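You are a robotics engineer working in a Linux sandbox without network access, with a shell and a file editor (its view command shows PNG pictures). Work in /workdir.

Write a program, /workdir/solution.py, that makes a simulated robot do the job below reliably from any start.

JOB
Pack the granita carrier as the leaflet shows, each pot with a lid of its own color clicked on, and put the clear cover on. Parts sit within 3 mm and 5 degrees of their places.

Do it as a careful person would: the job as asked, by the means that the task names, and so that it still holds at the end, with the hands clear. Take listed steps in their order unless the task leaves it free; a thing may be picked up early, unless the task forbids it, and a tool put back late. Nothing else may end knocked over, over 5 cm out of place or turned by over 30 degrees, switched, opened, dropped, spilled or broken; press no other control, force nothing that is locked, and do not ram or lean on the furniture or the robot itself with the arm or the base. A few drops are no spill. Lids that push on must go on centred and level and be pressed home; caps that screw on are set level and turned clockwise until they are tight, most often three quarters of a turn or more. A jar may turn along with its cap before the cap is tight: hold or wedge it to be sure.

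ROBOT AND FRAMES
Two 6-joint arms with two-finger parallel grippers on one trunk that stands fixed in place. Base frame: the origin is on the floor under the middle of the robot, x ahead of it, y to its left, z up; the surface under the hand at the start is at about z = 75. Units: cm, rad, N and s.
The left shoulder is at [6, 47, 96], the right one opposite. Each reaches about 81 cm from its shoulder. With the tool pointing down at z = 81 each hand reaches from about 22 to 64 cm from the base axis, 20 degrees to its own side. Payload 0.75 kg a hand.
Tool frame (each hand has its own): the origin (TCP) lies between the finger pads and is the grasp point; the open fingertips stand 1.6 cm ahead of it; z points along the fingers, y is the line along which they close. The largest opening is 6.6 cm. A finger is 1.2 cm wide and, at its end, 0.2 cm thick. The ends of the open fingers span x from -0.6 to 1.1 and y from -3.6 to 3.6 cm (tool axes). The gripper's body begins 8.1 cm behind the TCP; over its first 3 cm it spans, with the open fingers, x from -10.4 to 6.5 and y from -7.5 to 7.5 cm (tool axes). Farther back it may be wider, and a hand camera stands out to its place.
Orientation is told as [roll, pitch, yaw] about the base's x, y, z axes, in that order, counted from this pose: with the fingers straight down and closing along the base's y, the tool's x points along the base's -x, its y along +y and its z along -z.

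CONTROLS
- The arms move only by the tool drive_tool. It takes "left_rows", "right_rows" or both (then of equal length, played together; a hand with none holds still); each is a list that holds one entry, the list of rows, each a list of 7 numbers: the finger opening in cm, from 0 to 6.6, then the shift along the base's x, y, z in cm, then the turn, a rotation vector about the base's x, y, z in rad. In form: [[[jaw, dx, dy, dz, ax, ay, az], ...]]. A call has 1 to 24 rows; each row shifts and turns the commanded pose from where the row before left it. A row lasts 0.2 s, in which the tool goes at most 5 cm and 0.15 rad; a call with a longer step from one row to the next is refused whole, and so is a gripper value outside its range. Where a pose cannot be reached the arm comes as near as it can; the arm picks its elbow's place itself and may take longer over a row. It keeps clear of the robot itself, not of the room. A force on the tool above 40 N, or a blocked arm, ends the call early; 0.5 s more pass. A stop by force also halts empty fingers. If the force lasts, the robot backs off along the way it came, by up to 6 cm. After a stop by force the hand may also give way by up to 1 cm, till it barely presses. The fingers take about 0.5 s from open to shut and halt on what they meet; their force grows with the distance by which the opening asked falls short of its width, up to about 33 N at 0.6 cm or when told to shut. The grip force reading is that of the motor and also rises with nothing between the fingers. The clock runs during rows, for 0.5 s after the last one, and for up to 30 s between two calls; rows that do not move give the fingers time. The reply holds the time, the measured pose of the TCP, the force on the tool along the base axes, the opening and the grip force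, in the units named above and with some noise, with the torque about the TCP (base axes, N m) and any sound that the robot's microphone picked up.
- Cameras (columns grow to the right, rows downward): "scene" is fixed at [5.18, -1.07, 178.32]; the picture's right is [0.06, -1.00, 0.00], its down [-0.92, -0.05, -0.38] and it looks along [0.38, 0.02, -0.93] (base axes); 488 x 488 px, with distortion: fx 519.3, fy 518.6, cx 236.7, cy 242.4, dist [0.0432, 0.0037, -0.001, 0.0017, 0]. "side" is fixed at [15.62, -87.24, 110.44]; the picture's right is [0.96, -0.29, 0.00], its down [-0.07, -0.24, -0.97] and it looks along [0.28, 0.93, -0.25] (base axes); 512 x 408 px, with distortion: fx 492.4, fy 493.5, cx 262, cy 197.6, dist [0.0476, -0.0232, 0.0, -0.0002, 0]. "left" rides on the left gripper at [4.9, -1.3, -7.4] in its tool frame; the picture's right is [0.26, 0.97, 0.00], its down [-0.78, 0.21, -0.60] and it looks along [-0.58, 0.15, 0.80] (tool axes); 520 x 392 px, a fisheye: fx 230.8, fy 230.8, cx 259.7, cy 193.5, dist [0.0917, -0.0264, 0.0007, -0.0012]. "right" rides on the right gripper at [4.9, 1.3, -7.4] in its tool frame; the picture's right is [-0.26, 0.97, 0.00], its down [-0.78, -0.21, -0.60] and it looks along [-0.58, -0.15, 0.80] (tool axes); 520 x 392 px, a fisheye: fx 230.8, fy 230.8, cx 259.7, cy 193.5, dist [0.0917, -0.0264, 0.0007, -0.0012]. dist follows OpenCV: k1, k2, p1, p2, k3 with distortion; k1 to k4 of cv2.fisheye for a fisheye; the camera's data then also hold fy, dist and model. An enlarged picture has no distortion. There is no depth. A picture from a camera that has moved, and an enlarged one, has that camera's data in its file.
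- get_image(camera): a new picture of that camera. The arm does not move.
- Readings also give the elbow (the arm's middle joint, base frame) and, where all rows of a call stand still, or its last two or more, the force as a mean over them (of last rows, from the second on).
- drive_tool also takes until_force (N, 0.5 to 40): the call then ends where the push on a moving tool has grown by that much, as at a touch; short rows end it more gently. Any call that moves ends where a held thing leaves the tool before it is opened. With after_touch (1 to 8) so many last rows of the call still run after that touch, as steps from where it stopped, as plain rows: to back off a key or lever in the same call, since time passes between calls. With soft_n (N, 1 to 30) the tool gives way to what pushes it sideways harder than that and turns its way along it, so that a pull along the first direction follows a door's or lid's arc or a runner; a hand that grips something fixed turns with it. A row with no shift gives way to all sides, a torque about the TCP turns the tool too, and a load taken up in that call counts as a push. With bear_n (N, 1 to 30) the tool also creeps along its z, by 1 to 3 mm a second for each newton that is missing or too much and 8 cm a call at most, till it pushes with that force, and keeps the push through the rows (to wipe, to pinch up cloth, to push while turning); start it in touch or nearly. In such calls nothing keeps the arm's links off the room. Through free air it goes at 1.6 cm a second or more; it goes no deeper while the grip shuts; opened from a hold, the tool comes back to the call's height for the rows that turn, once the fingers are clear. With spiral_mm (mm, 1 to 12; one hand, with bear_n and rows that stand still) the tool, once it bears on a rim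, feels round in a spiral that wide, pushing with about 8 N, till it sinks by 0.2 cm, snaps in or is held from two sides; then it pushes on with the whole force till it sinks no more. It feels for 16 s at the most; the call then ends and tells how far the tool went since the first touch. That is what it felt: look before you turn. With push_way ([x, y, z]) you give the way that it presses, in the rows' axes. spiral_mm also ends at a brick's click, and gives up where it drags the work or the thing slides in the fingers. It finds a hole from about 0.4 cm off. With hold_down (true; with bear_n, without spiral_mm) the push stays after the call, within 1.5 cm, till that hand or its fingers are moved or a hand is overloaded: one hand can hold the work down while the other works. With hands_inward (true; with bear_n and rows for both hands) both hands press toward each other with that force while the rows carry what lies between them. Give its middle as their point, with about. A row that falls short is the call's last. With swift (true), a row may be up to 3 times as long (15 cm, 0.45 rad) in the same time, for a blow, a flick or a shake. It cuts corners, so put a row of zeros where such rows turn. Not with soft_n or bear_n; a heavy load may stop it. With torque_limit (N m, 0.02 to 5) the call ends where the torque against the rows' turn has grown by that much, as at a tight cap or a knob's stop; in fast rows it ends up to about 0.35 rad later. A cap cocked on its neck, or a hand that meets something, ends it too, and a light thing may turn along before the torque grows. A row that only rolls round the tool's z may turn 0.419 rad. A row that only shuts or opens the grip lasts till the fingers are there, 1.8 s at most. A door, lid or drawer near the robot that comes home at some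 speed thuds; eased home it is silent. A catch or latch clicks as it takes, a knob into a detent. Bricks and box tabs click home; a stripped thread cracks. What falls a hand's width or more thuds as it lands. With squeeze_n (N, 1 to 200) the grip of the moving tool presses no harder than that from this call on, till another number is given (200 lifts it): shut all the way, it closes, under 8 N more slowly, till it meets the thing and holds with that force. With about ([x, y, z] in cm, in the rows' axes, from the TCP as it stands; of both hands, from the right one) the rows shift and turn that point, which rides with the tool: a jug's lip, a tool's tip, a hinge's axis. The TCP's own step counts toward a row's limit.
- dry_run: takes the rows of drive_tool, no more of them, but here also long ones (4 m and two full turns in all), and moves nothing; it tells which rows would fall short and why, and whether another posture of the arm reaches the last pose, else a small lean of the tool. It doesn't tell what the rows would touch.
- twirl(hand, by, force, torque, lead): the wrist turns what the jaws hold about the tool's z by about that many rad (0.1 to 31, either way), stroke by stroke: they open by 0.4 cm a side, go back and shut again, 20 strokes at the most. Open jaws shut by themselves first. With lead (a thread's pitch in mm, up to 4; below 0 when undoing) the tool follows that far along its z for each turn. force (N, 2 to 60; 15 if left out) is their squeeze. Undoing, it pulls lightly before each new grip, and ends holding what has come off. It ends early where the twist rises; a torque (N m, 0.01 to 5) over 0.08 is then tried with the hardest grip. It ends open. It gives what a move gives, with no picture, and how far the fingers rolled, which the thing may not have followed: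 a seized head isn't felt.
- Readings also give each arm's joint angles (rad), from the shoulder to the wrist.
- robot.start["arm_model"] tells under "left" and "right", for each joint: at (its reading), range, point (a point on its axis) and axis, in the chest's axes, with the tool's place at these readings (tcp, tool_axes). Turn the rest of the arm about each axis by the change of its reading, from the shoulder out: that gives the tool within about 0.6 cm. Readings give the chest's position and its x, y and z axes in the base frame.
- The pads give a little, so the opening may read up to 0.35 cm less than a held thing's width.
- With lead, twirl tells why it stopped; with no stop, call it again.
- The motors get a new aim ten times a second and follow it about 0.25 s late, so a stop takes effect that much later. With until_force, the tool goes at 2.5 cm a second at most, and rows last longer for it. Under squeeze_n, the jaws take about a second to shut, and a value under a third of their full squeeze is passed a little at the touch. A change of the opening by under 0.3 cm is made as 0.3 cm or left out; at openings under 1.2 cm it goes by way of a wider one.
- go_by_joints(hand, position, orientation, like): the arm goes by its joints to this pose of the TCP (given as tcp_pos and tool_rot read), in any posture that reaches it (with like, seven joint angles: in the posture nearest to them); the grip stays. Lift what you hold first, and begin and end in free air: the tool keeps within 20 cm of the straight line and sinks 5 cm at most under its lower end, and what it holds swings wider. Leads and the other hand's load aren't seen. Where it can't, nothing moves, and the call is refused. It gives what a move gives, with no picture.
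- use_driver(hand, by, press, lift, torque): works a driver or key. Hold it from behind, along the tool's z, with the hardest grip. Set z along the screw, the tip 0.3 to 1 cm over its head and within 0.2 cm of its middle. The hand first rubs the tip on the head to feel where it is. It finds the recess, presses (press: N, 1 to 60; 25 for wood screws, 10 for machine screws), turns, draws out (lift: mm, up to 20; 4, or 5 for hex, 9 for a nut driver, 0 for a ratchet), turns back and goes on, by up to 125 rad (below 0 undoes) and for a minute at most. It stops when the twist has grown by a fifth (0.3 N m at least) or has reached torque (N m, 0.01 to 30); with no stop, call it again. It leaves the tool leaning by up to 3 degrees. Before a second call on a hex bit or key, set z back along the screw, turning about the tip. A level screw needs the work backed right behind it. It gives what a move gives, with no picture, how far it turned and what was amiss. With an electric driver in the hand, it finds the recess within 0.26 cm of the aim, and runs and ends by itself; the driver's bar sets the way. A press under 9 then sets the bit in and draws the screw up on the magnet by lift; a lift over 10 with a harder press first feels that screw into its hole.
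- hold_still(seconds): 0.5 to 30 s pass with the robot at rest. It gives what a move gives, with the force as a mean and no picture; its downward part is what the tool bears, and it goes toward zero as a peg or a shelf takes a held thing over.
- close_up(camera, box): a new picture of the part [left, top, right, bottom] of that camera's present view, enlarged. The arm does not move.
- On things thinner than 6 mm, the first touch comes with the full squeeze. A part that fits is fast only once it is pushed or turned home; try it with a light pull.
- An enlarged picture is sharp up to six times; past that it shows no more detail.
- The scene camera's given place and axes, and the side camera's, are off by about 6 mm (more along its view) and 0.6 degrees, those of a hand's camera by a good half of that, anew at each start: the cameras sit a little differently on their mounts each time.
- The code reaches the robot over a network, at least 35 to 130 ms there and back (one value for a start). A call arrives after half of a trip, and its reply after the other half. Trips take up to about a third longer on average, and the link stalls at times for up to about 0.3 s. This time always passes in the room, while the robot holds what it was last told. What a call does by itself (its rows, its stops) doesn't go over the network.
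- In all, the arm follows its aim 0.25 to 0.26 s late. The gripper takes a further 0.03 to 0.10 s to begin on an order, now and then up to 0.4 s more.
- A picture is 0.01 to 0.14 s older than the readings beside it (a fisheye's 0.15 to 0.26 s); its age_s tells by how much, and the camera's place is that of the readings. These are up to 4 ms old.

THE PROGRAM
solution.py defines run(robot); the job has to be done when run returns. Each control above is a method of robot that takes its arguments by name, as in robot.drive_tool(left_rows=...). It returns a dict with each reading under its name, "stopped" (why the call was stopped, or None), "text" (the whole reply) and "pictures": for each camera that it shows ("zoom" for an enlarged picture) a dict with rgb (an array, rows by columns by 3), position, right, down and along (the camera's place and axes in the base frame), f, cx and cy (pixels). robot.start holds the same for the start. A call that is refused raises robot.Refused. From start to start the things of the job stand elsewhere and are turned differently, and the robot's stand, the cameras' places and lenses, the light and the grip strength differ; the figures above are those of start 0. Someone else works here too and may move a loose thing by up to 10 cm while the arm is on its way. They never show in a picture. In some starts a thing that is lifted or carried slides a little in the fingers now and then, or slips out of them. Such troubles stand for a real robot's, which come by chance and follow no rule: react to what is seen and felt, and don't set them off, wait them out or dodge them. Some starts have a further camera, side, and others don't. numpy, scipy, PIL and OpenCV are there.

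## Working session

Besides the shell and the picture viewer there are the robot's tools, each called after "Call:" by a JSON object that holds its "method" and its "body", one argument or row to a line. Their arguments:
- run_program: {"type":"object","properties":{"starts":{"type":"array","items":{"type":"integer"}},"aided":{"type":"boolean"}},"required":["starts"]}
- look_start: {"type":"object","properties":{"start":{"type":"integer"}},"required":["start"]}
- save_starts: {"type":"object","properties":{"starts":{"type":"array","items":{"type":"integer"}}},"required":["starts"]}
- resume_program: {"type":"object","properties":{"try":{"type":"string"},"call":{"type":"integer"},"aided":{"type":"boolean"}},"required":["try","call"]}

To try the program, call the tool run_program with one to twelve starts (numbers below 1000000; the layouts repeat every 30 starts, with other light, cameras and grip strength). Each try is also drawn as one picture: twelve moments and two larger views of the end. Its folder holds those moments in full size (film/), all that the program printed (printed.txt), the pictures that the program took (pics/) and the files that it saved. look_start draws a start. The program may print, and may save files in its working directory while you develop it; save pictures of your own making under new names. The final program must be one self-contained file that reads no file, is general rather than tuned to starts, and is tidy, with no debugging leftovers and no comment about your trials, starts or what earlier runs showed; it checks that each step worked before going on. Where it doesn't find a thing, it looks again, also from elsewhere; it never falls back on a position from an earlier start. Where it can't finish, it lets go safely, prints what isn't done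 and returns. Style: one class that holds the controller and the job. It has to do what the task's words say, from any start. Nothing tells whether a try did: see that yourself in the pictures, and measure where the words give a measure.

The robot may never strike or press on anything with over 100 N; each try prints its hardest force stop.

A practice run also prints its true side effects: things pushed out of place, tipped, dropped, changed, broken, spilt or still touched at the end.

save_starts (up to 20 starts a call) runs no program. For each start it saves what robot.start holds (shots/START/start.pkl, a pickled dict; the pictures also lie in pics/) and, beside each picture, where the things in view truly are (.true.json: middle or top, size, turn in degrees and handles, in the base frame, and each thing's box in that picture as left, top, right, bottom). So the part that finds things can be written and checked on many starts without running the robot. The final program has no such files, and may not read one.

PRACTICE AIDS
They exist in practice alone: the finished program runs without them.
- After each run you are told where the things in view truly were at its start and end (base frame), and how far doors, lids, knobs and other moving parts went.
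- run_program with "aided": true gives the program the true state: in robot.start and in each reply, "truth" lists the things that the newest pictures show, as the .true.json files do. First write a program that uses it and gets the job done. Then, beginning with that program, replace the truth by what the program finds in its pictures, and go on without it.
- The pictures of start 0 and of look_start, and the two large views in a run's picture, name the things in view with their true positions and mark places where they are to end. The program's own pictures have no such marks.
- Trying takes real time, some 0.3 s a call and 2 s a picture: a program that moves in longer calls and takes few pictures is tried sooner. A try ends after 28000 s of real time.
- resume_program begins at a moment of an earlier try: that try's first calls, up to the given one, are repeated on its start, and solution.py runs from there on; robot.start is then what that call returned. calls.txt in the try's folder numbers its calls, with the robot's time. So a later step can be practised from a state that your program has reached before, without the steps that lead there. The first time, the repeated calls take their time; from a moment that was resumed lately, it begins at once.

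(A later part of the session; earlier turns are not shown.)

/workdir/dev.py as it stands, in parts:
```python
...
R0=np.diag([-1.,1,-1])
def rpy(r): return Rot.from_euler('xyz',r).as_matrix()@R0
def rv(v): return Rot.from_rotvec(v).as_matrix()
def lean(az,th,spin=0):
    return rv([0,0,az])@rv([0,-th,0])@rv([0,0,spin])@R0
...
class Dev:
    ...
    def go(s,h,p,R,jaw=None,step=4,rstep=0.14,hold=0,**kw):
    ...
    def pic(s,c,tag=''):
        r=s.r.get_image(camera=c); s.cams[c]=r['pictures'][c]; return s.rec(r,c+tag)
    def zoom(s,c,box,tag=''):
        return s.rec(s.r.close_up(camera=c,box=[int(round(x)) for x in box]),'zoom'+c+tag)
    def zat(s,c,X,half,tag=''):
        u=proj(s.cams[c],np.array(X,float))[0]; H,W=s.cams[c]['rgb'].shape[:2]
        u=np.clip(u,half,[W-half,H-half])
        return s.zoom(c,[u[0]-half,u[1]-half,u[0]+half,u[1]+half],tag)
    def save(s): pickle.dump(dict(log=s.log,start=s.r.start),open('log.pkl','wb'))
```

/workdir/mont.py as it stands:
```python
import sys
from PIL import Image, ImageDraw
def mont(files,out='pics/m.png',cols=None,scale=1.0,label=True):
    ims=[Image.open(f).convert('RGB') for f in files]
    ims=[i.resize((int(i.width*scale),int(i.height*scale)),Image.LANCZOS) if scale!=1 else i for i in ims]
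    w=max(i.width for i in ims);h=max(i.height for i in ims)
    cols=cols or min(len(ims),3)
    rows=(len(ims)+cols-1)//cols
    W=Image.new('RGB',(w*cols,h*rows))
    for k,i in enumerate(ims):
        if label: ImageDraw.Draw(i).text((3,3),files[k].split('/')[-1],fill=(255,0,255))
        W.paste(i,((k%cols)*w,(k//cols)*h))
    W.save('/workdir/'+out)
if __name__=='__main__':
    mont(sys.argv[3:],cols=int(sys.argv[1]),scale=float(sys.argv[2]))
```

View /workdir/pics/m.png

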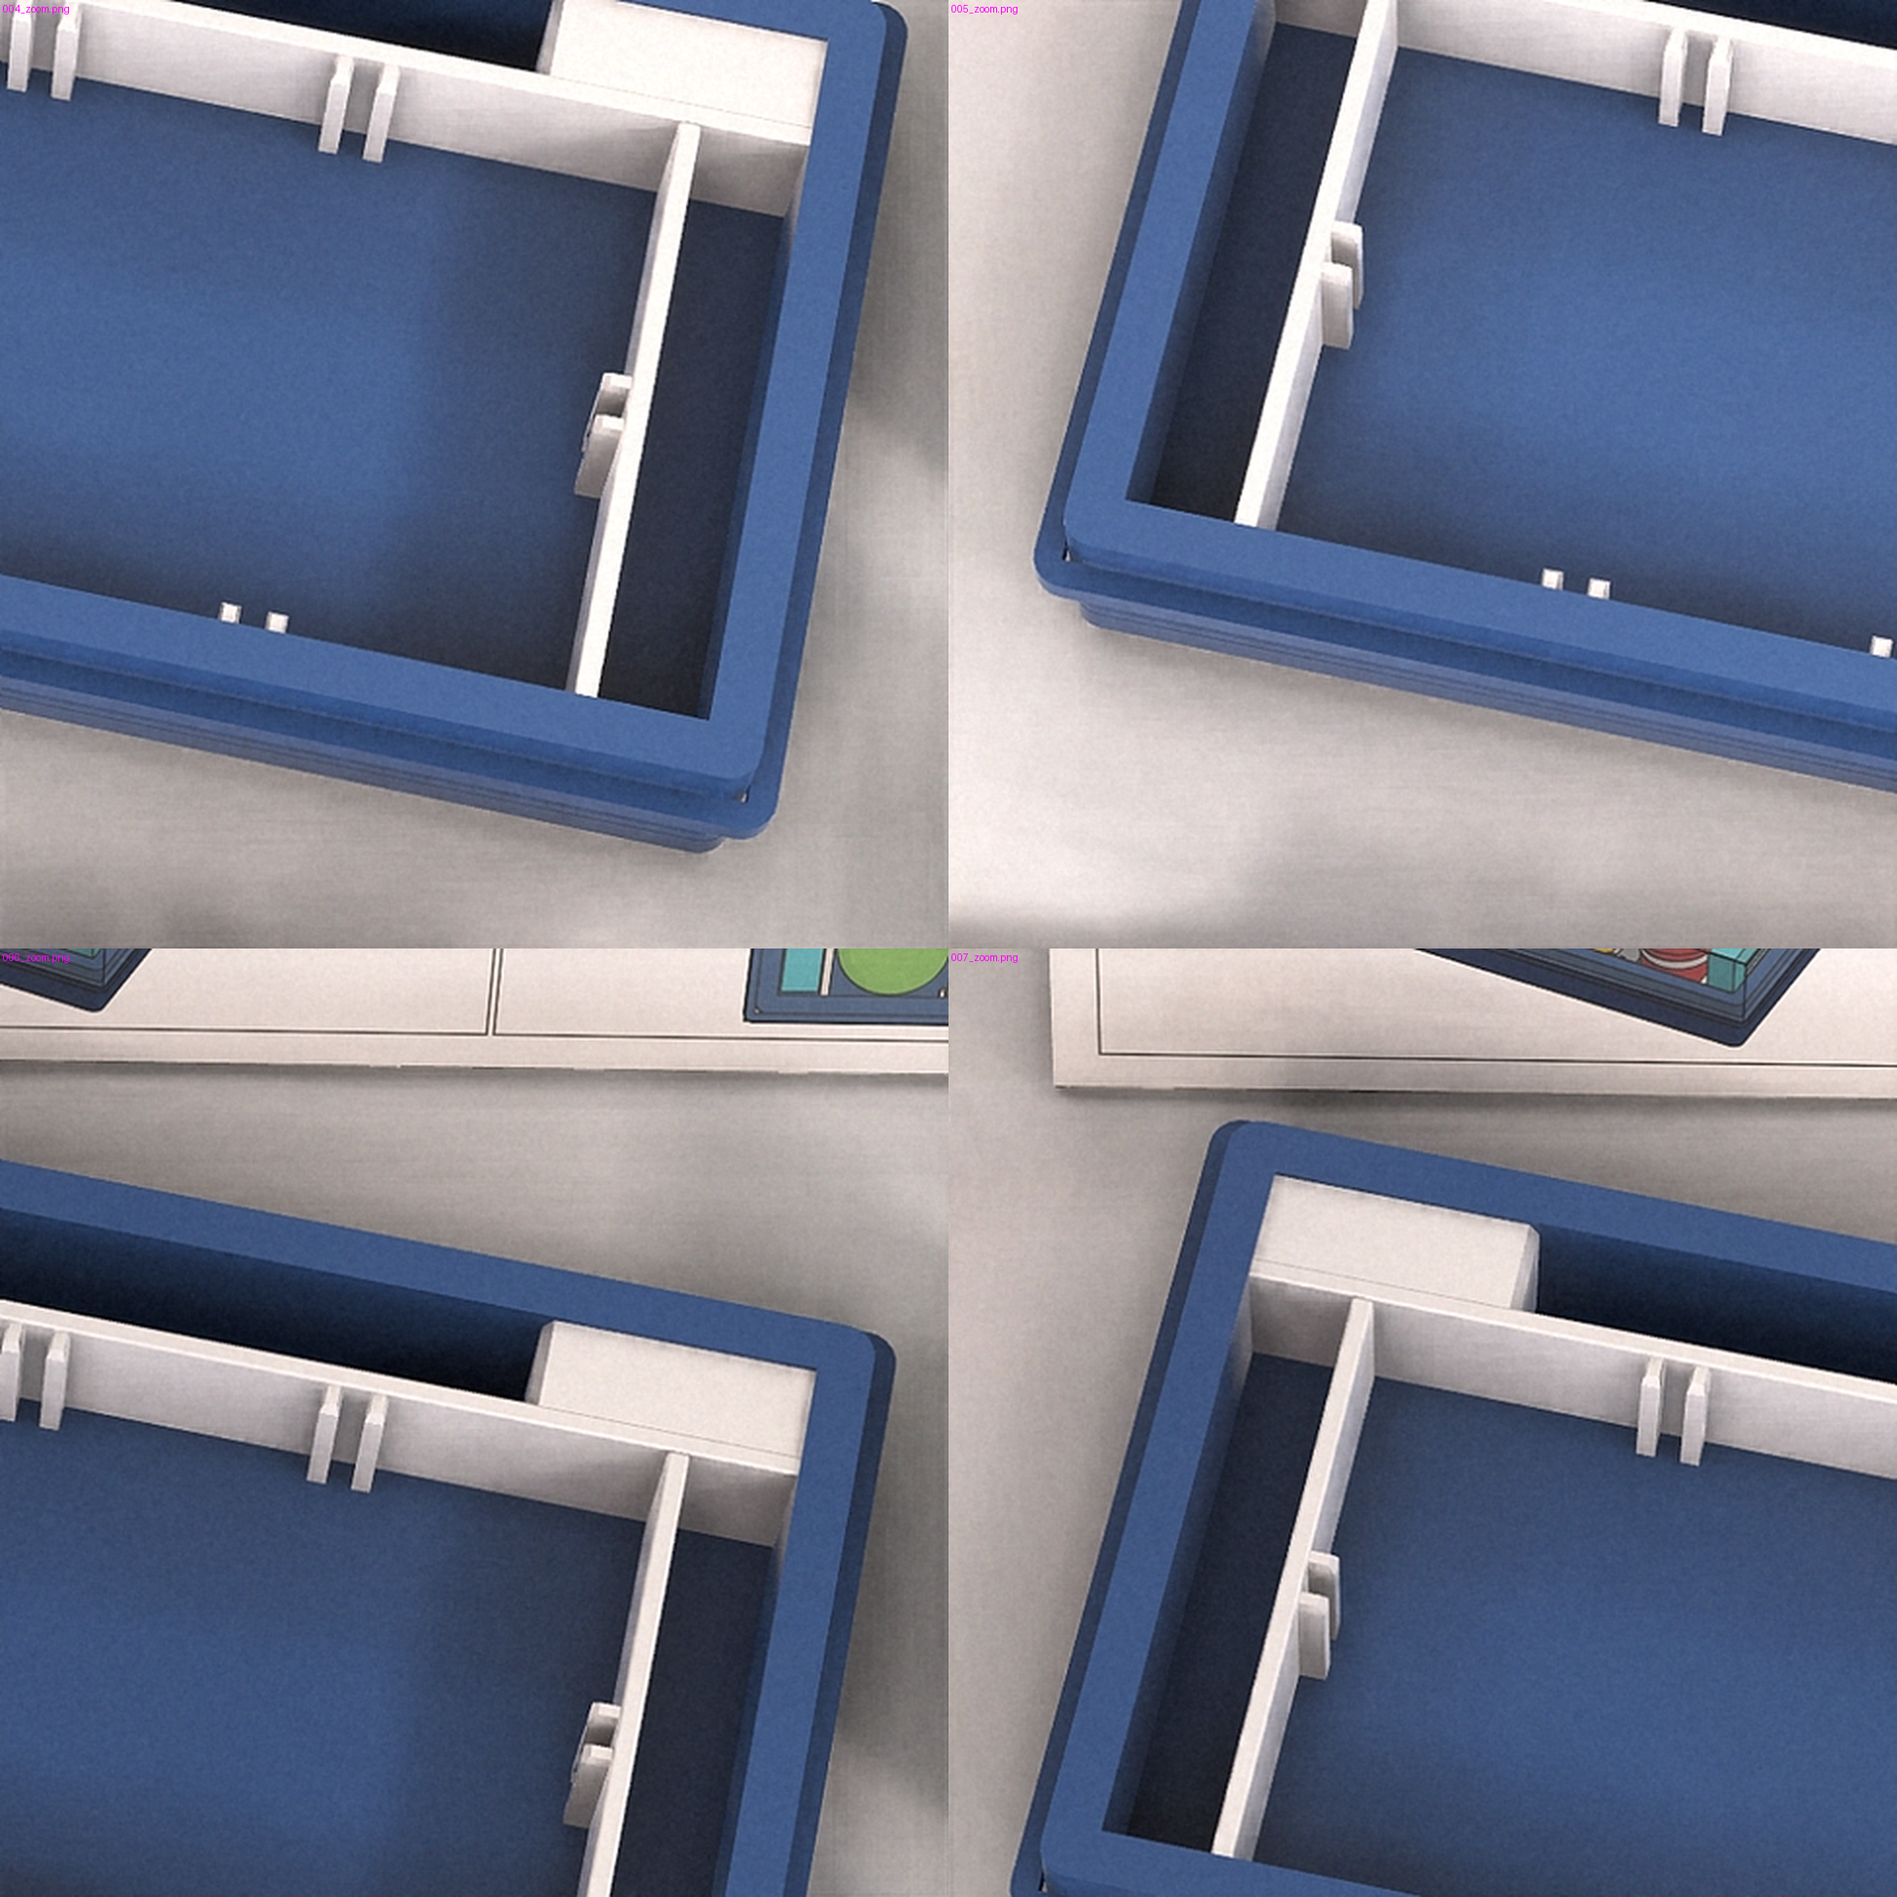

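```bash
cd /workdir; cat > kin0.py <<'E'
import pickle,numpy as np
from dev import *
np.set_printoptions(precision=4,suppress=True,linewidth=160)
for i in (0,1,8):
  s=pickle.load(open(f'shots/{i}/start.pkl','rb'))
  for h in('left','right'):
    m=s['arm_model'][h]
    P=np.array(m['point']);A=np.array(m['axis']);t=np.array(m['tcp']);T=np.array(m['tool_axes']).T
    for j in range(7):
        if j==2: continue
        R=rv(-A[j]/np.linalg.norm(A[j])*m['at'][j])
        P[j+1:]=(P[j+1:]-P[j])@R.T+P[j];A[j+1:]=A[j+1:]@R.T;t=R@(t-P[j])+P[j];T=R@T
    print(i,h,P.ravel(),'\n',A.ravel(),t,T.ravel())
    print(np.array(m['tool_axes']).T-rpy(s[h+'_tool_rot']))
    p=s['pictures'][h];Rt=rpy(s[h+'_tool_rot'])
    print('cam',Rt.T@(p['position']-s[h+'_tcp_pos']),Rt.T@p['right'],Rt.T@p['along'],p['f'],p['fy'],p['cx'],p['cy'],p['dist'],p['rgb'].shape)
for i in range(30):
  s=pickle.load(open(f'shots/{i}/start.pkl','rb'))
  o=[]
  for h in('left','right'):
    p=s['pictures'][h];Rt=rpy(s[h+'_tool_rot'])
    o+=[Rt.T@(p['position']-s[h+'_tcp_pos']),Rt.T@p['along'],p['f'],p['cx'],p['rgb'].shape[:2]]
  print(i,*o,s['left_tcp_pos'],s['right_tcp_pos'],s['right_tool_rot'])
E
python3 kin0.py
```

```text
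0 left [ 6.     47.     -4.8     6.     47.     -0.      6.     47.     -0.     11.9611 47.0025 29.9986 11.9611 47.004  49.9981 11.9611 46.9978 59.9973 11.9671
 46.9991 70.4786] 
 [ 0.      0.     -1.      0.0001  1.      0.      0.      0.      0.      0.0001  1.     -0.     -0.0001 -0.0001 -1.      0.      1.     -0.0001 -0.0001
  0.     -1.    ] [11.954  47.0013 79.9695] [ 1.      0.0008 -0.0007 -0.0008  1.     -0.      0.0007 -0.      1.    ]
[[ 0.     -0.0001 -0.0003]
 [-0.0001  0.     -0.0008]
 [ 0.0003 -0.0008 -0.    ]]
cam [ 4.826  -1.3231 -7.3848] [0.2566 0.9665 0.0012] [-0.5771  0.1523  0.8022] 230.8 230.8 259.7 193.5 [ 0.0917 -0.0264  0.0007 -0.0012] (392, 520, 3)
0 right [  6.     -47.      -4.81     6.     -47.       0.       6.     -47.       0.      11.9488 -46.9998  29.9966  11.9498 -47.0021  49.9987  11.9453 -47.0033
  59.9991  11.9437 -46.9991  70.4701] 
 [ 0.      0.      1.      0.      1.      0.      0.      0.      0.      0.      1.      0.     -0.     -0.      1.      0.0001  1.      0.0001 -0.0001
 -0.      1.    ] [ 11.9343 -46.9973  79.971 ] [ 1.     -0.0007 -0.0009  0.0007  1.     -0.      0.0008  0.0001  1.    ]
[[-0.     -0.0001 -0.0006]
 [-0.0001 -0.      0.0002]
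 [ 0.0006  0.0002  0.    ]]
cam [ 4.8152  1.3245 -7.4529] [-0.2556  0.9668 -0.0003] [-0.5772 -0.1524  0.8023] 230.8 230.8 259.7 193.5 [ 0.0917 -0.0264  0.0007 -0.0012] (392, 520, 3)
1 left [ 6.     47.     -4.8     6.     47.      0.      6.     47.      0.     11.9538 46.9976 30.0036 11.9605 47.0005 49.9987 11.959  47.0027 60.0035 11.9571
 46.9976 70.4747] 
 [ 0.      0.     -1.      0.0001  1.      0.      0.      0.      0.      0.0001  1.     -0.      0.0001 -0.     -1.0001  0.0002  1.     -0.      0.0001
  0.     -1.    ] [11.949  46.9951 79.9758] [ 1.      0.001  -0.0009 -0.001   1.     -0.      0.0009  0.      1.    ]
[[-0.      0.0002 -0.0004]
 [ 0.0002 -0.     -0.0002]
 [ 0.0004 -0.0002 -0.    ]]
cam [ 4.8039 -1.2809 -7.393 ] [ 0.2574  0.9664 -0.0001] [-0.577   0.1537  0.8021] 230.8 230.8 259.7 193.5 [ 0.0917 -0.0264  0.0007 -0.0012] (392, 520, 3)
1 right [  6.     -47.      -4.81     6.     -47.       0.       6.     -47.       0.      11.9579 -47.0016  30.0055  11.9591 -47.0064  49.9985  11.9646 -47.0058
  59.999   11.9665 -46.9968  70.4708] 
 [ 0.      0.      1.      0.      1.      0.      0.      0.      0.      0.      1.     -0.     -0.      0.      1.      0.0001  1.      0.     -0.0001
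 -0.      1.    ] [ 11.9548 -46.9982  79.9722] [ 1.     -0.0006 -0.0009  0.0007  1.     -0.      0.0009 -0.      1.    ]
[[ 0.     -0.0001  0.0011]
 [-0.0001  0.     -0.0005]
 [-0.0011 -0.0005  0.    ]]
cam [ 4.9149  1.3598 -7.4662] [-0.2545  0.9671 -0.0003] [-0.5788 -0.1521  0.8012] 230.8 230.8 259.7 193.5 [ 0.0917 -0.0264  0.0007 -0.0012] (392, 520, 3)
8 left [ 6.     47.     -4.8     6.     47.      0.      6.     47.      0.     11.9537 46.996  30.0035 11.9544 47.0009 50.0055 11.9545 46.9995 60.0097 11.9591
 47.0017 70.4911] 
 [ 0.      0.     -1.     -0.      1.      0.      0.      0.      0.     -0.      1.     -0.     -0.     -0.     -1.     -0.0001  1.     -0.     -0.0001
  0.     -1.    ] [11.9552 47.0037 79.9924] [ 1.      0.0006 -0.0007 -0.0006  1.     -0.      0.0007 -0.      1.    ]
[[ 0.      0.0002  0.0006]
 [ 0.0002  0.     -0.0008]
 [-0.0006 -0.0008 -0.    ]]
cam [ 4.9112 -1.2331 -7.3934] [0.256  0.9666 0.0008] [-0.5773  0.1522  0.8021] 230.8 230.8 259.7 193.5 [ 0.0917 -0.0264  0.0007 -0.0012] (392, 520, 3)
8 right [  6.     -47.      -4.81     6.     -47.       0.       6.     -47.       0.      11.9553 -47.0048  30.0036  11.9644 -47.001   50.0091  11.9591 -46.9978
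  60.0046  11.9634 -46.9949  70.4866] 
 [ 0.      0.      1.     -0.0001  1.      0.      0.      0.      0.     -0.0001  1.     -0.      0.0002  0.      1.      0.      1.      0.      0.0002
  0.0001  1.    ] [ 11.9502 -47.      79.9883] [ 1.     -0.0008 -0.0006  0.0007  1.      0.0001  0.0007 -0.0001  1.    ]
[[ 0.      0.0002 -0.0004]
 [ 0.0001  0.      0.0008]
 [ 0.0003  0.0009  0.    ]]
cam [ 4.907   1.2098 -7.4768] [-0.2558  0.9668 -0.001 ] [-0.5765 -0.1517  0.8028] 230.8 230.8 259.7 193.5 [ 0.0917 -0.0264  0.0007 -0.0012] (392, 520, 3)
0 [ 4.826  -1.3231 -7.3848] [-0.5771  0.1523  0.8022] 230.8 259.7 (392, 520) [ 4.8152  1.3245 -7.4529] [-0.5772 -0.1524  0.8023] 230.8 259.7 (392, 520) [34.88, 22.98, 104.36] [33.92, -9.43, 97.07] [-0.012, 0.007, 0.005]
1 [ 4.8039 -1.2809 -7.393 ] [-0.577   0.1537  0.8021] 230.8 259.7 (392, 520) [ 4.9149  1.3598 -7.4662] [-0.5788 -0.1521  0.8012] 230.8 259.7 (392, 520) [31.89, 15.24, 105.35] [34.12, -8.72, 100.77] [-0.014, 0.011, 0.005]
2 [ 4.7788 -1.282  -7.4157] [-0.5774  0.152   0.8022] 230.8 259.7 (392, 520) [ 4.8765  1.3449 -7.4656] [-0.5775 -0.1528  0.802 ] 230.8 259.7 (392, 520) [37.69, 17.7, 100.44] [27.49, -8.82, 108.74] [-0.014, 0.007, 0.004]
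3 [ 4.8659 -1.2933 -7.3641] [-0.5765  0.1514  0.8029] 230.8 259.7 (392, 520) [ 4.7852  1.2946 -7.4328] [-0.5766 -0.1537  0.8025] 230.8 259.7 (392, 520) [39.89, 26.75, 103.47] [28.32, -5.51, 105.48] [-0.012, 0.007, 0.005]
4 [ 4.9289 -1.2614 -7.3713] [-0.5789  0.1543  0.8007] 230.8 259.7 (392, 520) [ 4.8781  1.2399 -7.459 ] [-0.5776 -0.1515  0.8021] 230.8 259.7 (392, 520) [31.09, 16.92, 109.95] [27.32, -9.32, 106.26] [-0.014, 0.006, 0.005]
5 [ 4.8441 -1.3215 -7.3516] [-0.577   0.1527  0.8024] 230.8 259.7 (392, 520) [ 4.8113  1.3522 -7.4295] [-0.5783 -0.1516  0.8016] 230.8 259.7 (392, 520) [39.58, 13.06, 97.02] [32.18, -14.52, 103.19] [-0.009, 0.009, 0.004]
6 [ 4.7877 -1.2608 -7.395 ] [-0.577   0.1517  0.8025] 230.8 259.7 (392, 520) [ 4.8656  1.3621 -7.4619] [-0.5762 -0.1534  0.8027] 230.8 259.7 (392, 520) [26.88, 10.59, 106.04] [38.93, -23.42, 101.65] [-0.007, 0.012, 0.003]
7 [ 4.7812 -1.2753 -7.4058] [-0.5771  0.1519  0.8025] 230.8 259.7 (392, 520) [ 4.904   1.3622 -7.4543] [-0.576  -0.1527  0.8031] 230.8 259.7 (392, 520) [34.13, 8.95, 100.45] [41.79, -26.31, 103.54] [-0.009, 0.012, 0.004]
8 [ 4.9112 -1.2331 -7.3934] [-0.5773  0.1522  0.8021] 230.8 259.7 (392, 520) [ 4.907   1.2098 -7.4768] [-0.5765 -0.1517  0.8028] 230.8 259.7 (392, 520) [34.76, 23.05, 103.71] [34.85, -4.94, 96.96] [-0.016, 0.011, 0.004]
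9 [ 4.8383 -1.3654 -7.4118] [-0.5753  0.1534  0.8034] 230.8 259.7 (392, 520) [ 4.7855  1.3347 -7.4685] [-0.5764 -0.1515  0.803 ] 230.8 259.7 (392, 520) [33.05, 12.32, 99.29] [30.49, -17.87, 107.99] [-0.012, 0.008, 0.003]
10 [ 4.9124 -1.2363 -7.3615] [-0.579   0.1531  0.8008] 230.8 259.7 (392, 520) [ 4.8946  1.2197 -7.467 ] [-0.5776 -0.1528  0.8019] 230.8 259.7 (392, 520) [27.51, 8.81, 106.61] [37.46, -18.28, 101.38] [-0.012, 0.012, 0.004]
11 [ 4.8886 -1.3059 -7.3801] [-0.5761  0.1537  0.8028] 230.8 259.7 (392, 520) [ 4.8058  1.2091 -7.4752] [-0.5774 -0.1525  0.802 ] 230.8 259.7 (392, 520) [35.72, 21.57, 101.33] [34.47, -7.0, 96.96] [-0.014, 0.011, 0.005]
12 [ 4.8189 -1.3309 -7.393 ] [-0.5776  0.1549  0.8015] 230.8 259.7 (392, 520) [ 4.8527  1.385  -7.4538] [-0.5784 -0.1511  0.8017] 230.8 259.7 (392, 520) [30.79, 17.42, 109.2] [33.03, -12.38, 100.17] [-0.012, 0.009, 0.003]
13 [ 4.806  -1.3005 -7.3735] [-0.577   0.1518  0.8025] 230.8 259.7 (392, 520) [ 4.8367  1.3605 -7.3918] [-0.5771 -0.1535  0.8021] 230.8 259.7 (392, 520) [36.72, 19.88, 100.44] [34.53, -7.22, 101.53] [-0.014, 0.01, 0.005]
14 [ 4.9016 -1.243  -7.4128] [-0.576   0.1534  0.8029] 230.8 259.7 (392, 520) [ 4.8696  1.2296 -7.477 ] [-0.5765 -0.1517  0.803 ] 230.8 259.7 (392, 520) [35.38, 22.22, 102.81] [39.41, -13.44, 97.05] [-0.012, 0.01, 0.004]
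15 [ 4.8591 -1.2329 -7.4084] [-0.5766  0.1531  0.8025] 230.8 259.7 (392, 520) [ 4.9267  1.2299 -7.4464] [-0.5763 -0.1534  0.8028] 230.8 259.7 (392, 520) [34.92, 22.85, 99.67] [34.64, -6.36, 97.05] [-0.012, 0.01, 0.006]
16 [ 4.7913 -1.3306 -7.409 ] [-0.5757  0.1518  0.8035] 230.8 259.7 (392, 520) [ 4.873   1.3598 -7.4862] [-0.5768 -0.1523  0.8026] 230.8 259.7 (392, 520) [31.36, 16.25, 103.61] [31.55, -15.89, 108.65] [-0.014, 0.009, 0.003]
17 [ 4.9313 -1.3027 -7.3983] [-0.5771  0.1533  0.8023] 230.8 259.7 (392, 520) [ 4.8332  1.2052 -7.457 ] [-0.5767 -0.1524  0.8026] 230.8 259.7 (392, 520) [37.25, 31.28, 101.82] [28.64, -3.09, 105.71] [-0.016, 0.009, 0.003]
18 [ 4.8136 -1.2676 -7.3972] [-0.5774  0.1531  0.8019] 230.8 259.7 (392, 520) [ 4.9182  1.3701 -7.4489] [-0.5775 -0.1531  0.8019] 230.8 259.7 (392, 520) [30.23, 18.27, 108.45] [27.97, -7.05, 106.39] [-0.016, 0.009, 0.006]
19 [ 4.8972 -1.2712 -7.3851] [-0.578   0.1516  0.8019] 230.8 259.7 (392, 520) [ 4.8478  1.2597 -7.4503] [-0.5772 -0.1521  0.8023] 230.8 259.7 (392, 520) [31.48, 16.03, 104.78] [34.09, -8.76, 99.88] [-0.014, 0.01, 0.005]
20 [ 4.8188 -1.2878 -7.3866] [-0.5765  0.154   0.8024] 230.8 259.7 (392, 520) [ 4.8513  1.3411 -7.4143] [-0.577  -0.1513  0.8026] 230.8 259.7 (392, 520) [34.68, 28.86, 104.1] [35.16, -2.94, 100.44] [-0.016, 0.01, 0.002]
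21 [ 4.8341 -1.2282 -7.4008] [-0.5756  0.1528  0.8034] 230.8 259.7 (392, 520) [ 4.9518  1.2402 -7.4665] [-0.5756 -0.1512  0.8036] 230.8 259.7 (392, 520) [35.38, 22.26, 104.15] [34.46, -7.34, 100.79] [-0.016, 0.009, 0.004]
22 [ 4.8442 -1.2682 -7.401 ] [-0.5759  0.1517  0.8034] 230.8 259.7 (392, 520) [ 4.6498  1.2447 -7.0866] [-0.5777 -0.1541  0.8016] 230.8 259.7 (392, 520) [37.13, 34.43, 103.76] [34.95, -4.57, 97.1] [-0.014, 0.009, 0.003]
23 [ 4.9209 -1.2754 -7.3696] [-0.5775  0.1523  0.8021] 230.8 259.7 (392, 520) [ 4.8159  1.224  -7.4827] [-0.5771 -0.1533  0.8021] 230.8 259.7 (392, 520) [42.63, 28.07, 103.52] [34.07, -9.05, 102.96] [-0.012, 0.011, 0.005]
24 [ 4.8564 -1.2378 -7.3911] [-0.5758  0.1529  0.8032] 230.8 259.7 (392, 520) [ 4.9167  1.2851 -7.4645] [-0.5765 -0.1517  0.803 ] 230.8 259.7 (392, 520) [42.79, 30.12, 102.61] [27.5, -8.75, 107.07] [-0.014, 0.007, 0.004]
25 [ 4.8262 -1.2631 -7.3843] [-0.5774  0.1518  0.8021] 230.8 259.7 (392, 520) [ 4.89    1.315  -7.4583] [-0.5769 -0.1521  0.8026] 230.8 259.7 (392, 520) [36.5, 20.2, 104.09] [34.55, -6.92, 101.67] [-0.016, 0.009, 0.005]
26 [ 4.8313 -1.2655 -7.4061] [-0.5765  0.153   0.8027] 230.8 259.7 (392, 520) [ 4.9188  1.3452 -7.4507] [-0.5755 -0.1521  0.8036] 230.8 259.7 (392, 520) [35.85, 21.36, 100.56] [34.05, -9.08, 102.58] [-0.014, 0.01, 0.004]
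27 [ 4.8539 -1.3182 -7.4016] [-0.5764  0.1527  0.8028] 230.8 259.7 (392, 520) [ 4.7751  1.3233 -7.479 ] [-0.5757 -0.153   0.8033] 230.8 259.7 (392, 520) [34.09, 24.13, 108.82] [34.25, -7.89, 97.01] [-0.012, 0.01, 0.007]
28 [ 4.8177 -1.2856 -7.4024] [-0.5762  0.1526  0.803 ] 230.8 259.7 (392, 520) [ 4.6373  1.312  -7.1211] [-0.5765 -0.1536  0.8025] 230.8 259.7 (392, 520) [31.59, 15.9, 102.92] [34.69, -6.35, 103.5] [-0.012, 0.012, 0.006]
29 [ 4.8387 -1.3025 -7.404 ] [-0.5759  0.1549  0.8027] 230.8 259.7 (392, 520) [ 4.8691  1.3241 -7.4801] [-0.5763 -0.1522  0.8029] 230.8 259.7 (392, 520) [36.76, 19.75, 99.85] [32.32, -14.16, 105.99] [-0.01, 0.009, 0.006]
```

```bash
cd /workdir; d=runs/004_start0; cat $d/pics/048_right.json; echo; cat $d/pics/049_zoom.json; echo
cat >> dev.py <<'E'
def Rz(a): c,s=np.cos(a),np.sin(a); return np.array([[c,-s,0],[s,c,0],[0,0,1]])
def Ry(a): c,s=np.cos(a),np.sin(a); return np.array([[c,0,s],[0,1,0],[-s,0,c]])
SH={'left':np.array([6,47,96.]),'right':np.array([6,-47,96.])}
SG={'left':np.array([-1,1,1,-1,1,-1]),'right':np.ones(6)}
def fk(h,q):
    R=Rz(q[0])@Ry(q[1]); p=SH[h]+R@[5.955,0,30]; R=R@Ry(q[2]); p=p+R@[0,0,30]
    R=R@Rz(q[3])@Ry(q[4])@Rz(q[5]); return p+19.98*R[:,2],R
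def ik(h,p,R):
    w=np.array(p)-19.98*R[:,2]-SH[h]; q1=np.arctan2(w[1],w[0]); r=np.hypot(w[0],w[1]); d=np.linalg.norm(w)
    a=np.hypot(5.955,30); o=np.arctan2(5.955,30)
    c=(d*d-a*a-900)/(60*a)
    if abs(c)>1: return None
    e=np.arccos(c); q2=np.arctan2(r,w[2])-np.arctan2(30*np.sin(e),a+30*np.cos(e))-o; q3=e+o
    M=(Rz(q1)@Ry(q2+q3)).T@R
    return np.array([q1,q2,q3,np.arctan2(M[1,2],M[0,2]),np.arccos(M[2,2]),np.arctan2(M[2,1],-M[2,0])])
def qread(r,h): return np.delete(np.array(r[h+'_joint angles']),2)*SG[h]
E
python3 - <<'E'
import pickle,numpy as np
from dev import *
np.set_printoptions(precision=3,suppress=True,linewidth=160)
L=pickle.load(open('runs/004_start0/log.pkl','rb'))['log']
for r in L:
    if r['tag']!='go': continue
    h='right';q=qread(r,h);p,R=fk(h,q)
    print(p-r[h+'_tcp_pos'],1000*(ik(h,r[h+'_tcp_pos'],rpy(r[h+'_tool_rot']))-q).round(4),(1000*(q-ik(h,*r['cmd'][h]))).round(1))
print(L[0].keys(),[ (r.keys(),r['text']) for r in L if r['tag']=='right'][0])
E
```

```text
{"position": [42.43, -12.74, 96.9], "right": [-0.4384, 0.8943, 0.0895], "down": [0.5756, 0.2028, 0.7921], "along": [0.6903, 0.3989, -0.6036], "f": 230.8, "cx": 259.7, "cy": 193.5, "fy": 230.8, "dist": [0.0917, -0.0264, 0.0007, -0.0012], "model": "fisheye", "age_s": 0.215}
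{"position": [42.43, -12.72, 96.91], "right": [-0.4383, 0.8943, 0.0894], "down": [0.5754, 0.2027, 0.7923], "along": [0.6905, 0.3988, -0.6034], "f": 518.8, "cx": 258.9, "cy": 353.2, "age_s": 0.242}
[-0.008 -0.003 -0.026] [ 0.4 -0.5 -0.1 -1.2 -0.2  2.8] [-0.4  0.   1.2 -0.4 -1.6 -2.5]
[-0.005  0.013 -0.084] [-0.5 -1.6 -1.7 -0.2  0.2  1. ] [ -8.5   7.8 -22.5  12.    8.1  -5.5]
[-0.023  0.024  0.005] [ 0.1  0.   0.1 -1.9 -0.1 -1. ] [ -2.8 -12.3   6.5   9.    6.3  -4.8]
[-0.019  0.018 -0.064] [-0.8 -1.5 -0.1  0.3 -0.4  0.7] [ -9.8  10.7 -23.5  19.   39.3  -5. ]
[ 0.038 -0.032 -0.048] [-0.3 -1.1 -0.1  3.   0.3 -0.9] [ -9.8  12.7 -26.5  17.   37.3 -10. ]
[-0.008 -0.027  0.022] [ 0.   0.4  0.1  0.8 -1.3 -0.4] [ -9.8  13.7 -30.5  19.   44.3 -10. ]
[-0.018 -0.037  0.012] [ 0.   0.9 -0.8  0.8 -0.8 -0.4] [ -9.8  13.7 -30.5  19.   44.3 -10. ]
[ 0.018 -0.005  0.071] [ 0.   0.9  1.2  0.8 -0.8 -0.4] [ -9.8  13.7 -32.5  19.   44.3 -10. ]
[ 0.008 -0.015  0.061] [ 0.1  1.3  0.3  0.8 -0.3 -0.4] [ -9.8  13.7 -32.5  19.   44.3 -10. ]
[-0.005  0.     0.01 ] [-0.5 -0.3  0.7  0.7 -1.1 -0.9] [ -8.2  13.2 -29.2  19.   43.4  -8.4]
[-0.015  0.     0.   ] [-0.6 -0.1  0.1  0.7 -0.7 -1. ] [ -6.5  10.7 -25.8  19.   42.5  -6.7]
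[-0.028  0.035 -0.045] [-1.4 -1.4  0.4  0.7 -0.6 -1.8] [ -6.9  12.3 -27.5  19.   43.6  -7.1]
[ 0.002  0.025 -0.018] [-0.7 -2.4  2.7  0.6 -2.9 -0.2] [ -7.2  12.8 -26.1  19.   42.7  -8.4]
[ 0.003  0.017 -0.02 ] [-0.6 -1.5  1.3  0.8 -1.2 -1.1] [ -8.6  10.3 -22.7  19.   37.7  -8.8]
[-0.028  0.022 -0.021] [-1.2 -0.1 -0.5  0.7  0.3  0.3] [ -7.    7.9 -20.3  19.   36.8  -9.2]
[-0.002 -0.011 -0.044] [-0.2 -1.1  0.   0.8 -0.7 -0.7] [ -7.4   7.4 -18.8  19.   35.9  -7.6]
[ 0.016 -0.021  0.032] [ 0.9  0.7  0.1 -0.5 -0.   0.6] [ -7.7   5.9 -20.4  19.   34.9  -8. ]
[ 0.007 -0.037 -0.039] [ 1.1 -0.3 -0.9 -0.6  0.  -0.2] [-11.4  10.4 -23.8  19.   35.9 -10.6]
[ 0.007 -0.047 -0.039] [ 1.2 -0.1 -1.2 -0.6  0.1 -0. ] [-13.   12.9 -27.3  19.   36.8 -12.2]
[ 0.007 -0.047 -0.039] [ 1.2 -0.1 -1.2 -0.6  0.1 -0. ] [-14.6  15.3 -30.7  19.   37.7 -13.8]
[ 0.003 -0.045 -0.029] [ 0.5  1.  -2.3  0.8  1.6  1.1] [-14.2  17.8 -34.1  19.   38.7 -15.4]
[ 0.02  -0.     0.003] [ 0.3 -1.   1.4  0.  -1.2  1.9] [-11.9  20.3 -34.5  19.   39.6 -14.1]
[ 0.017 -0.024 -0.034] [ 0.4 -1.8  1.3  0.6 -2.1  2. ] [-13.5  22.7 -33.8  19.   40.5 -15.7]
[ 0.021 -0.062  0.028] [ 0.5  1.6 -1.2  1.9  0.6  0.9] [-14.2  23.2 -36.2  19.   40.4 -15.4]
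[-0.03   0.015  0.051] [-1.3 -0.   1.8  1.2 -2.8  1.1] [-11.8  25.7 -35.5  19.   41.3 -15. ]
[-0.006  0.028  0.064] [-1.1  0.3  1.7  1.1 -1.3  2.3] [-11.5  28.1 -33.9  19.   38.2 -15.7]
[ 0.003  0.001 -0.029] [ 0.3 -1.   0.4 -0.6 -0.5  2. ] [-13.1  29.6 -30.2  19.   39.  -15.3]
[ 0.026 -0.019 -0.029] [ 1.  -1.1  0.6 -0.5 -0.6  1.7] [-13.8  32.  -33.5  19.   39.9 -15. ]
[-0.005 -0.003 -0.022] [ 0.2 -0.7  0.2 -0.5 -0.7  0.9] [-13.5  29.4 -31.8  19.   40.8 -14.7]
[-0.035 -0.002  0.003] [-0.3  0.6 -0.9 -0.4 -0.4 -0.1] [ -8.5  -5.5   6.9  24.9   6.8 -21.7]
[-0.033  0.027 -0.049] [-0.8 -1.2  1.2  0.5 -1.6  1.2] [ -7.1  -8.3   0.9  34.5  10.1 -33.1]
dict_keys(['stopped', 'text', 'time', 'left_tcp_pos', 'left_tool_rot', 'left_contact_force', 'left_ft_torque', 'left_gripper_width', 'left_gripper_force', 'left_joint angles', 'left_elbow', 'right_tcp_pos', 'right_tool_rot', 'right_contact_force', 'right_ft_torque', 'right_gripper_width', 'right_gripper_force', 'right_joint angles', 'right_elbow', "left joints allow a turn about the tool's z of", 'chest position', 'chest axes', 'truth', 'pictures', 'tag', 'cmd', 'wall']) (dict_keys(['stopped', 'text', 'taken', 'truth', 'pictures', 'tag', 'cmd', 'wall']), 'taken')
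```

```bash
cd /workdir; cat > solution.py <<'E'
import sys,os,time
sys.path.insert(0,'/workdir')
from dev import *
def run(robot):
    D=Dev(robot); rng=np.random.default_rng(1)
    park={'left':[27,39,108],'right':[26,-41,109]}
    for h in park: D.go(h,park[h],R0)
    for h in ('right','left'):
        n=0
        while n<36:
            b=[t for t in D.last['truth'] if t['name']=='carrier base']
            if b: c=np.array(b[0]['centre'])
            p=c+[rng.uniform(-16,2),rng.uniform(-14,14),rng.uniform(9,19)]
            az=np.arctan2(*(p-SH[h])[1::-1])+rng.uniform(-1.0,1.0)
            R=lean(az,rng.uniform(0,0.65),rng.uniform(-0.3,0.3))
            q=ik(h,p,R)
            if q is None or q[2]<0.5 or abs(q[5])>2.5: continue
            cam=p+R@[4.9,0,-7.4]; d=c-cam
            if (R@[-0.58,0,0.8])@d/np.linalg.norm(d)<0.8: continue
            D.go(h,p,R,hold=2); D.pic(h)
            if n%3==0: D.zoom(h,[110,0,410,230])
            if n%4==1:
                for k in range(2):
                    dq=rng.normal(0,0.06,6)*[.5,.3,.5,1,1,1]
                    D.go(h,*fk(h,q+dq)); D.go(h,p,R,hold=2); D.pic(h)
            n+=1
        D.go(h,park[h],R0)
        D.zat('scene',c,70)
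    D.save()
E
```

```text
(no output)
```

Call:
{"method": "run_program", "body": {
  "starts": [1,8],
  "aided": true
}}

```text
start 1: the program ran to its end; ended at 240 s after 282 calls; force stops 0; side effects: none; picture: runs/005_start1/film.png
truly, at the start (base frame, cm): carrier base middle [49.5, -2.2, 77.1], turned -90.0 degrees; long divider middle [34.4, -10.0, 77.8], turned -84.0 degrees; short divider middle [29.0, -3.9, 77.8], turned -84.0 degrees; freezer pack middle [56.3, -19.8, 78.1], turned 165.0 degrees; short divider middle [30.3, -17.0, 77.8], turned -84.0 degrees; freezer pack middle [63.1, -9.3, 78.1], turned -86.0 degrees; spoon packet middle [30.2, -38.6, 77.8], turned 129.0 degrees; granita pot middle [49.3, 25.6, 77.7], turned 178.0 degrees; granita pot middle [59.8, 15.6, 77.7], turned 109.0 degrees; granita pot middle [62.5, 40.3, 77.7], turned -11.0 degrees; granita pot middle [48.6, 17.4, 77.7], turned -29.0 degrees; granita pot middle [71.9, 25.5, 77.7], turned 115.0 degrees; granita pot middle [56.8, 24.9, 77.7], turned -112.0 degrees; carrier cover middle [49.6, -35.3, 79.3], turned 2.0 degrees; pot lid middle [38.9, 36.0, 75.8], turned -60.0 degrees; pot lid middle [32.1, 12.1, 75.8], turned -91.0 degrees
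truly, at the end (base frame, cm): carrier base middle [49.5, -2.2, 77.1], turned -90.0 degrees; long divider middle [34.4, -10.0, 77.8], turned -84.0 degrees; short divider middle [29.0, -3.9, 77.8], turned -84.0 degrees; freezer pack middle [56.3, -19.8, 78.1], turned 165.0 degrees; short divider middle [30.3, -17.0, 77.8], turned -84.0 degrees; freezer pack middle [63.1, -9.3, 78.1], turned -86.0 degrees; spoon packet middle [30.2, -38.6, 77.8], turned 129.0 degrees; granita pot middle [49.3, 25.6, 77.7], turned 178.0 degrees; granita pot middle [59.8, 15.6, 77.7], turned 109.0 degrees; granita pot middle [62.5, 40.3, 77.7], turned -11.0 degrees; granita pot middle [48.6, 17.4, 77.7], turned -29.0 degrees; granita pot middle [71.9, 25.5, 77.7], turned 115.0 degrees; granita pot middle [56.8, 24.9, 77.7], turned -112.0 degrees; carrier cover middle [49.6, -35.3, 79.3], turned 2.0 degrees; pot lid middle [38.9, 36.0, 75.8], turned -60.0 degrees; pot lid middle [32.1, 12.1, 75.8], turned -91.0 degrees
   1.23 -0.39] F [10.3, -15.0, -2.4] w 6.61 None
202.9 left cmd [37.35  9.9  92.29] err [-0.42  0.25 -0.91] [0.85 1.94 0.21] F [-3.4, 3.5, -4.1] w 6.61 None
203.8 left cmd [39.19  8.23 93.88] err [-0.34  0.48 -1.41] [1.43 2.58 0.05] F [0.6, -0.4, -6.1] w 6.61 None
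204.9 left cmd [37.35  9.9  92.29] err [-0.   -0.19 -0.55] [-0.09  0.81 -0.19] F [7.6, -10.3, 0.0] w 6.61 None
206.8 left cmd [43.26 10.9  93.15] err [-0.12 -0.1  -0.99] [ 0.66  1.65 -0.44] F [12.8, -12.2, -0.7] w 6.61 None
208.2 left cmd [42.2  10.81 93.63] err [-0.11 -0.08 -0.91] [ 0.74  1.82 -0.25] F [11.6, -11.6, -1.1] w 6.61 None
210.8 left cmd [41.   -5.86 94.37] err [-0.04  0.04 -0.31] [ 0.3   0.18 -0.43] F [-9.4, 19.3, -3.2] w 6.61 None
213.6 left cmd [48.42  4.25 91.29] err [ 0.04 -0.06  0.29] [-0.17  0.48  0.24] F [1.1, -2.1, 3.1] w 6.61 None
214.7 left cmd [4.856e+01 9.000e-02 9.292e+01] err [-0.11  0.19 -0.32] [ 0.89  1.72 -0.3 ] F [-16.0, 15.3, -2.1] w 6.61 None
216.0 left cmd [48.42  4.25 91.29] err [ 0.02 -0.01 -0.23] [-0.3   1.15 -0.09] F [7.1, -7.2, 3.5] w 6.61 None
217.1 left cmd [45.83  0.33 90.62] err [-0.44 -0.11 -0.04] [ 0.17  1.58 -0.12] F [-3.3, 3.8, 3.5] w 6.61 None
218.6 left cmd [48.42  4.25 91.29] err [-0.03  0.19 -0.52] [ 0.34  1.63 -0.13] F [-5.8, 5.5, -0.8] w 6.61 None
220.7 left cmd [37.17 -7.72 90.71] err [-0.25  0.15 -0.43] [ 0.23  1.07 -0.81] F [-9.8, 22.9, -2.2] w 6.61 None
222.8 left cmd [45.86  6.67 88.89] err [ 0.05  0.22 -1.25] [0.4  1.68 0.35] F [14.3, -11.1, -4.4] w 6.61 None
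225.1 left cmd [40.19 -4.13 95.63] err [-0.19  0.05 -0.35] [ 0.35  0.62 -0.6 ] F [-10.8, 19.1, -3.8] w 6.61 None
227.1 left cmd [41.28  5.26 88.44] err [-0.12 -0.07 -0.5 ] [ 0.34 -0.14 -0.51] F [5.0, -7.2, -1.4] w 6.61 None
228.1 left cmd [42.2   4.61 89.16] err [-0.24  0.51 -0.95] [ 1.14  1.08 -0.12] F [-3.2, 5.3, -1.9] w 6.61 None
229.3 left cmd [41.28  5.26 88.44] err [-0.11 -0.1  -0.37] [ 0.25 -0.28 -0.07] F [6.5, -7.6, 0.6] w 6.61 None
230.3 left cmd [43.32  5.26 88.38] err [-0.36 -0.01  0.1 ] [ 0.01  0.17 -0.18] F [-1.3, 1.4, 2.7] w 6.61 None
231.7 left cmd [41.28  5.26 88.44] err [-0.01 -0.05 -0.39] [ 0.14 -0.31 -0.37] F [5.3, -7.9, -0.6] w 6.61 None
235.4 left cmd [41.88  8.63 92.75] err [-0.36  0.19 -1.1 ] [ 0.91  2.25 -0.46] F [-4.7, 2.4, -5.4] w 6.61 None
236.8 left cmd [45.64  6.   86.62] err [-0.38  0.31 -0.29] [ 0.39  1.68 -0.4 ] F [-10.9, 11.1, 2.1] w 6.61 None
239.7 left cmd [ 27.  39. 108.] err [ 0.05 -0.18 -0.16] [-0.29  0.57 -0.23] F [-1.2, -0.4, -7.3] w 6.61 None

start 8: the program ran to its end; ended at 241 s after 282 calls; force stops 0; side effects: none; picture: runs/005_start8/film.png
truly, at the start (base frame, cm): carrier base middle [52.2, 2.2, 77.1], turned -93.0 degrees; long divider middle [39.4, -0.8, 77.8], turned -90.0 degrees; short divider middle [34.6, 5.8, 77.8], turned -90.0 degrees; freezer pack middle [34.2, -18.1, 78.1], turned 173.0 degrees; short divider middle [34.6, -7.4, 77.8], turned -90.0 degrees; freezer pack middle [56.6, -15.2, 78.1], turned -13.0 degrees; spoon packet middle [28.7, -30.5, 77.8], turned -95.0 degrees; granita pot middle [64.5, 43.9, 77.7], turned -135.0 degrees; granita pot middle [60.0, 21.2, 77.7], turned -86.0 degrees; granita pot middle [68.3, 31.2, 77.7], turned -10.0 degrees; granita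 pot middle [50.9, 20.1, 77.7], turned -92.0 degrees; granita pot middle [56.0, 42.6, 77.7], turned -90.0 degrees; granita pot middle [48.0, 31.9, 77.7], turned 84.0 degrees; carrier cover middle [52.2, -30.5, 79.3], turned -4.0 degrees; pot lid middle [41.0, 35.6, 75.8], turned -92.0 degrees; pot lid middle [31.7, 19.7, 75.8], turned -77.0 degrees
truly, at the end (base frame, cm): carrier base middle [52.2, 2.2, 77.1], turned -93.0 degrees; long divider middle [39.4, -0.8, 77.8], turned -90.0 degrees; short divider middle [34.6, 5.8, 77.8], turned -90.0 degrees; freezer pack middle [34.2, -18.1, 78.1], turned 173.0 degrees; short divider middle [34.6, -7.4, 77.8], turned -90.0 degrees; freezer pack middle [56.6, -15.2, 78.1], turned -13.0 degrees; spoon packet middle [28.7, -30.5, 77.8], turned -95.0 degrees; granita pot middle [64.5, 43.9, 77.7], turned -135.0 degrees; granita pot middle [60.0, 21.2, 77.7], turned -86.0 degrees; granita pot middle [68.3, 31.2, 77.7], turned -10.0 degrees; granita pot middle [50.9, 20.1, 77.7], turned -92.0 degrees; granita pot middle [56.0, 42.6, 77.7], turned -90.0 degrees; granita pot middle [48.0, 31.9, 77.7], turned 84.0 degrees; carrier cover middle [52.2, -30.5, 79.3], turned -4.0 degrees; pot lid middle [41.0, 35.6, 75.8], turned -92.0 degrees; pot lid middle [31.7, 19.7, 75.8], turned -77.0 degrees
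5.01  5.51 94.26] err [-0.4   0.12 -0.48] [-0.32  0.37  0.02] F [-11.0, 12.8, -2.4] w 6.6 None
204.7 left cmd [45.96  6.1  94.37] err [-0.29  0.11 -0.6 ] [ 0.44  0.35 -0.22] F [-2.9, 3.1, 0.5] w 6.6 None
205.8 left cmd [46.91  7.03 95.42] err [-0.44  0.09 -1.4 ] [0.53 1.31 0.08] F [-5.0, 4.9, -4.7] w 6.6 None
207.1 left cmd [45.96  6.1  94.37] err [-0.07  0.09 -0.2 ] [ 0.23  0.18 -0.06] F [-1.4, 0.6, 1.5] w 6.6 None
209.0 left cmd [48.84 12.5  87.17] err [-0.45  0.15 -0.2 ] [-0.2   0.56  0.32] F [-15.4, 12.6, -1.4] w 6.6 None
211.4 left cmd [41.84 11.73 90.78] err [-0.32  0.02 -0.93] [ 0.31  1.98 -0.24] F [13.4, -8.6, -3.0] w 6.6 None
213.3 left cmd [49.7  10.07 86.28] err [-0.41  0.17 -0.35] [0.01 1.43 0.19] F [-18.1, 14.5, -0.8] w 6.6 None
216.6 left cmd [42.61  9.18 93.4 ] err [-0.08 -0.05 -1.03] [ 0.68  0.43 -0.12] F [9.3, -11.6, -3.2] w 6.6 None
217.5 left cmd [44.2   9.36 93.63] err [-0.48  0.07 -0.79] [0.92 0.78 0.2 ] F [-5.7, 6.7, -2.0] w 6.6 None
218.6 left cmd [42.61  9.18 93.4 ] err [-0.02 -0.05 -0.89] [ 0.94  0.03 -0.28] F [7.5, -8.0, -2.9] w 6.6 None
219.7 left cmd [41.27 11.82 92.97] err [-0.12 -0.14 -0.9 ] [ 0.73  0.24 -0.48] F [7.2, -10.0, -2.7] w 6.6 None
221.1 left cmd [42.61  9.18 93.4 ] err [-0.29  0.06 -0.94] [1.14 0.61 0.39] F [4.2, -6.4, -2.0] w 6.6 None
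223.9 left cmd [51.87  6.29 91.33] err [-0.36  0.07 -0.59] [ 0.01  1.14 -0.15] F [-13.5, 11.9, -2.3] w 6.6 None
225.8 left cmd [39.3   2.07 92.71] err [-0.24 -0.07 -1.25] [ 0.81  1.28 -0.62] F [10.4, -15.1, -1.5] w 6.6 None
227.7 left cmd [40.23  1.3  86.12] err [ 0.02 -0.05  0.22] [-0.22 -0.35 -0.04] F [2.9, -3.9, 4.0] w 6.6 None
229.3 left cmd [37.48  6.04 92.39] err [ 0.01  0.01 -1.22] [0.82 0.57 0.28] F [7.1, -10.3, -4.0] w 6.6 None
230.2 left cmd [37.3   6.32 94.76] err [-0.09 -0.1  -1.21] [ 0.7   0.74 -0.19] F [6.3, -8.6, -3.5] w 6.6 None
231.4 left cmd [37.48  6.04 92.39] err [-0.18 -0.16  0.31] [-0.37 -0.48 -0.41] F [0.4, -2.3, 5.1] w 6.6 None
232.2 left cmd [39.97  4.55 93.1 ] err [-0.52  0.15 -0.35] [ 0.68  0.5  -0.14] F [-7.9, 11.0, 0.5] w 6.6 None
233.4 left cmd [37.48  6.04 92.39] err [-0.09 -0.17 -0.75] [0.47 0.21 0.08] F [7.1, -10.6, -2.0] w 6.6 None
235.2 left cmd [40.64  6.44 91.73] err [-0.25  0.12 -0.28] [ 0.14 -0.06  0.34] F [-14.0, 14.5, -3.2] w 6.6 None
238.1 left cmd [46.98  4.34 94.34] err [-0.33  0.03 -0.39] [0.31 1.54 0.01] F [-7.9, 7.4, 0.5] w 6.6 None
241.3 left cmd [ 27.  39. 108.] err [ 0.05 -0.22  0.54] [-0.52 -0.4  -0.29] F [7.8, -3.4, 5.0] w 6.6 None
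```

```bash
cd /workdir; ls -la runs runs/005*/log.pkl; d=$(ls -d runs/* | tail -1); python3 mont.py 4 0.95 $(ls $d/pics/*.png | grep -v 000_ | head -16); df -h /workdir
```

```text
-rw-r--r-- 1 agent agent 90559448 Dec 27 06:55 runs/005_start1/log.pkl
-rw-r--r-- 1 agent agent 90559219 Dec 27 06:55 runs/005_start8/log.pkl

runs:
total 24
drwxr-xr-x 6 agent agent 4096 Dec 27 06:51 .
drwxr-xr-x 7 agent agent 4096 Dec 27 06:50 ..
drwxr-xr-x 4 agent agent 4096 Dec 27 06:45 003_start0
drwxr-xr-x 4 agent agent 4096 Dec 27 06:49 004_start0
drwxr-xr-x 4 agent agent 4096 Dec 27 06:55 005_start1
drwxr-xr-x 4 agent agent 4096 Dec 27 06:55 005_start8
Filesystem      Size  Used Avail Use% Mounted on
/dev/vda        252G  1.8G   80G   3% /
```

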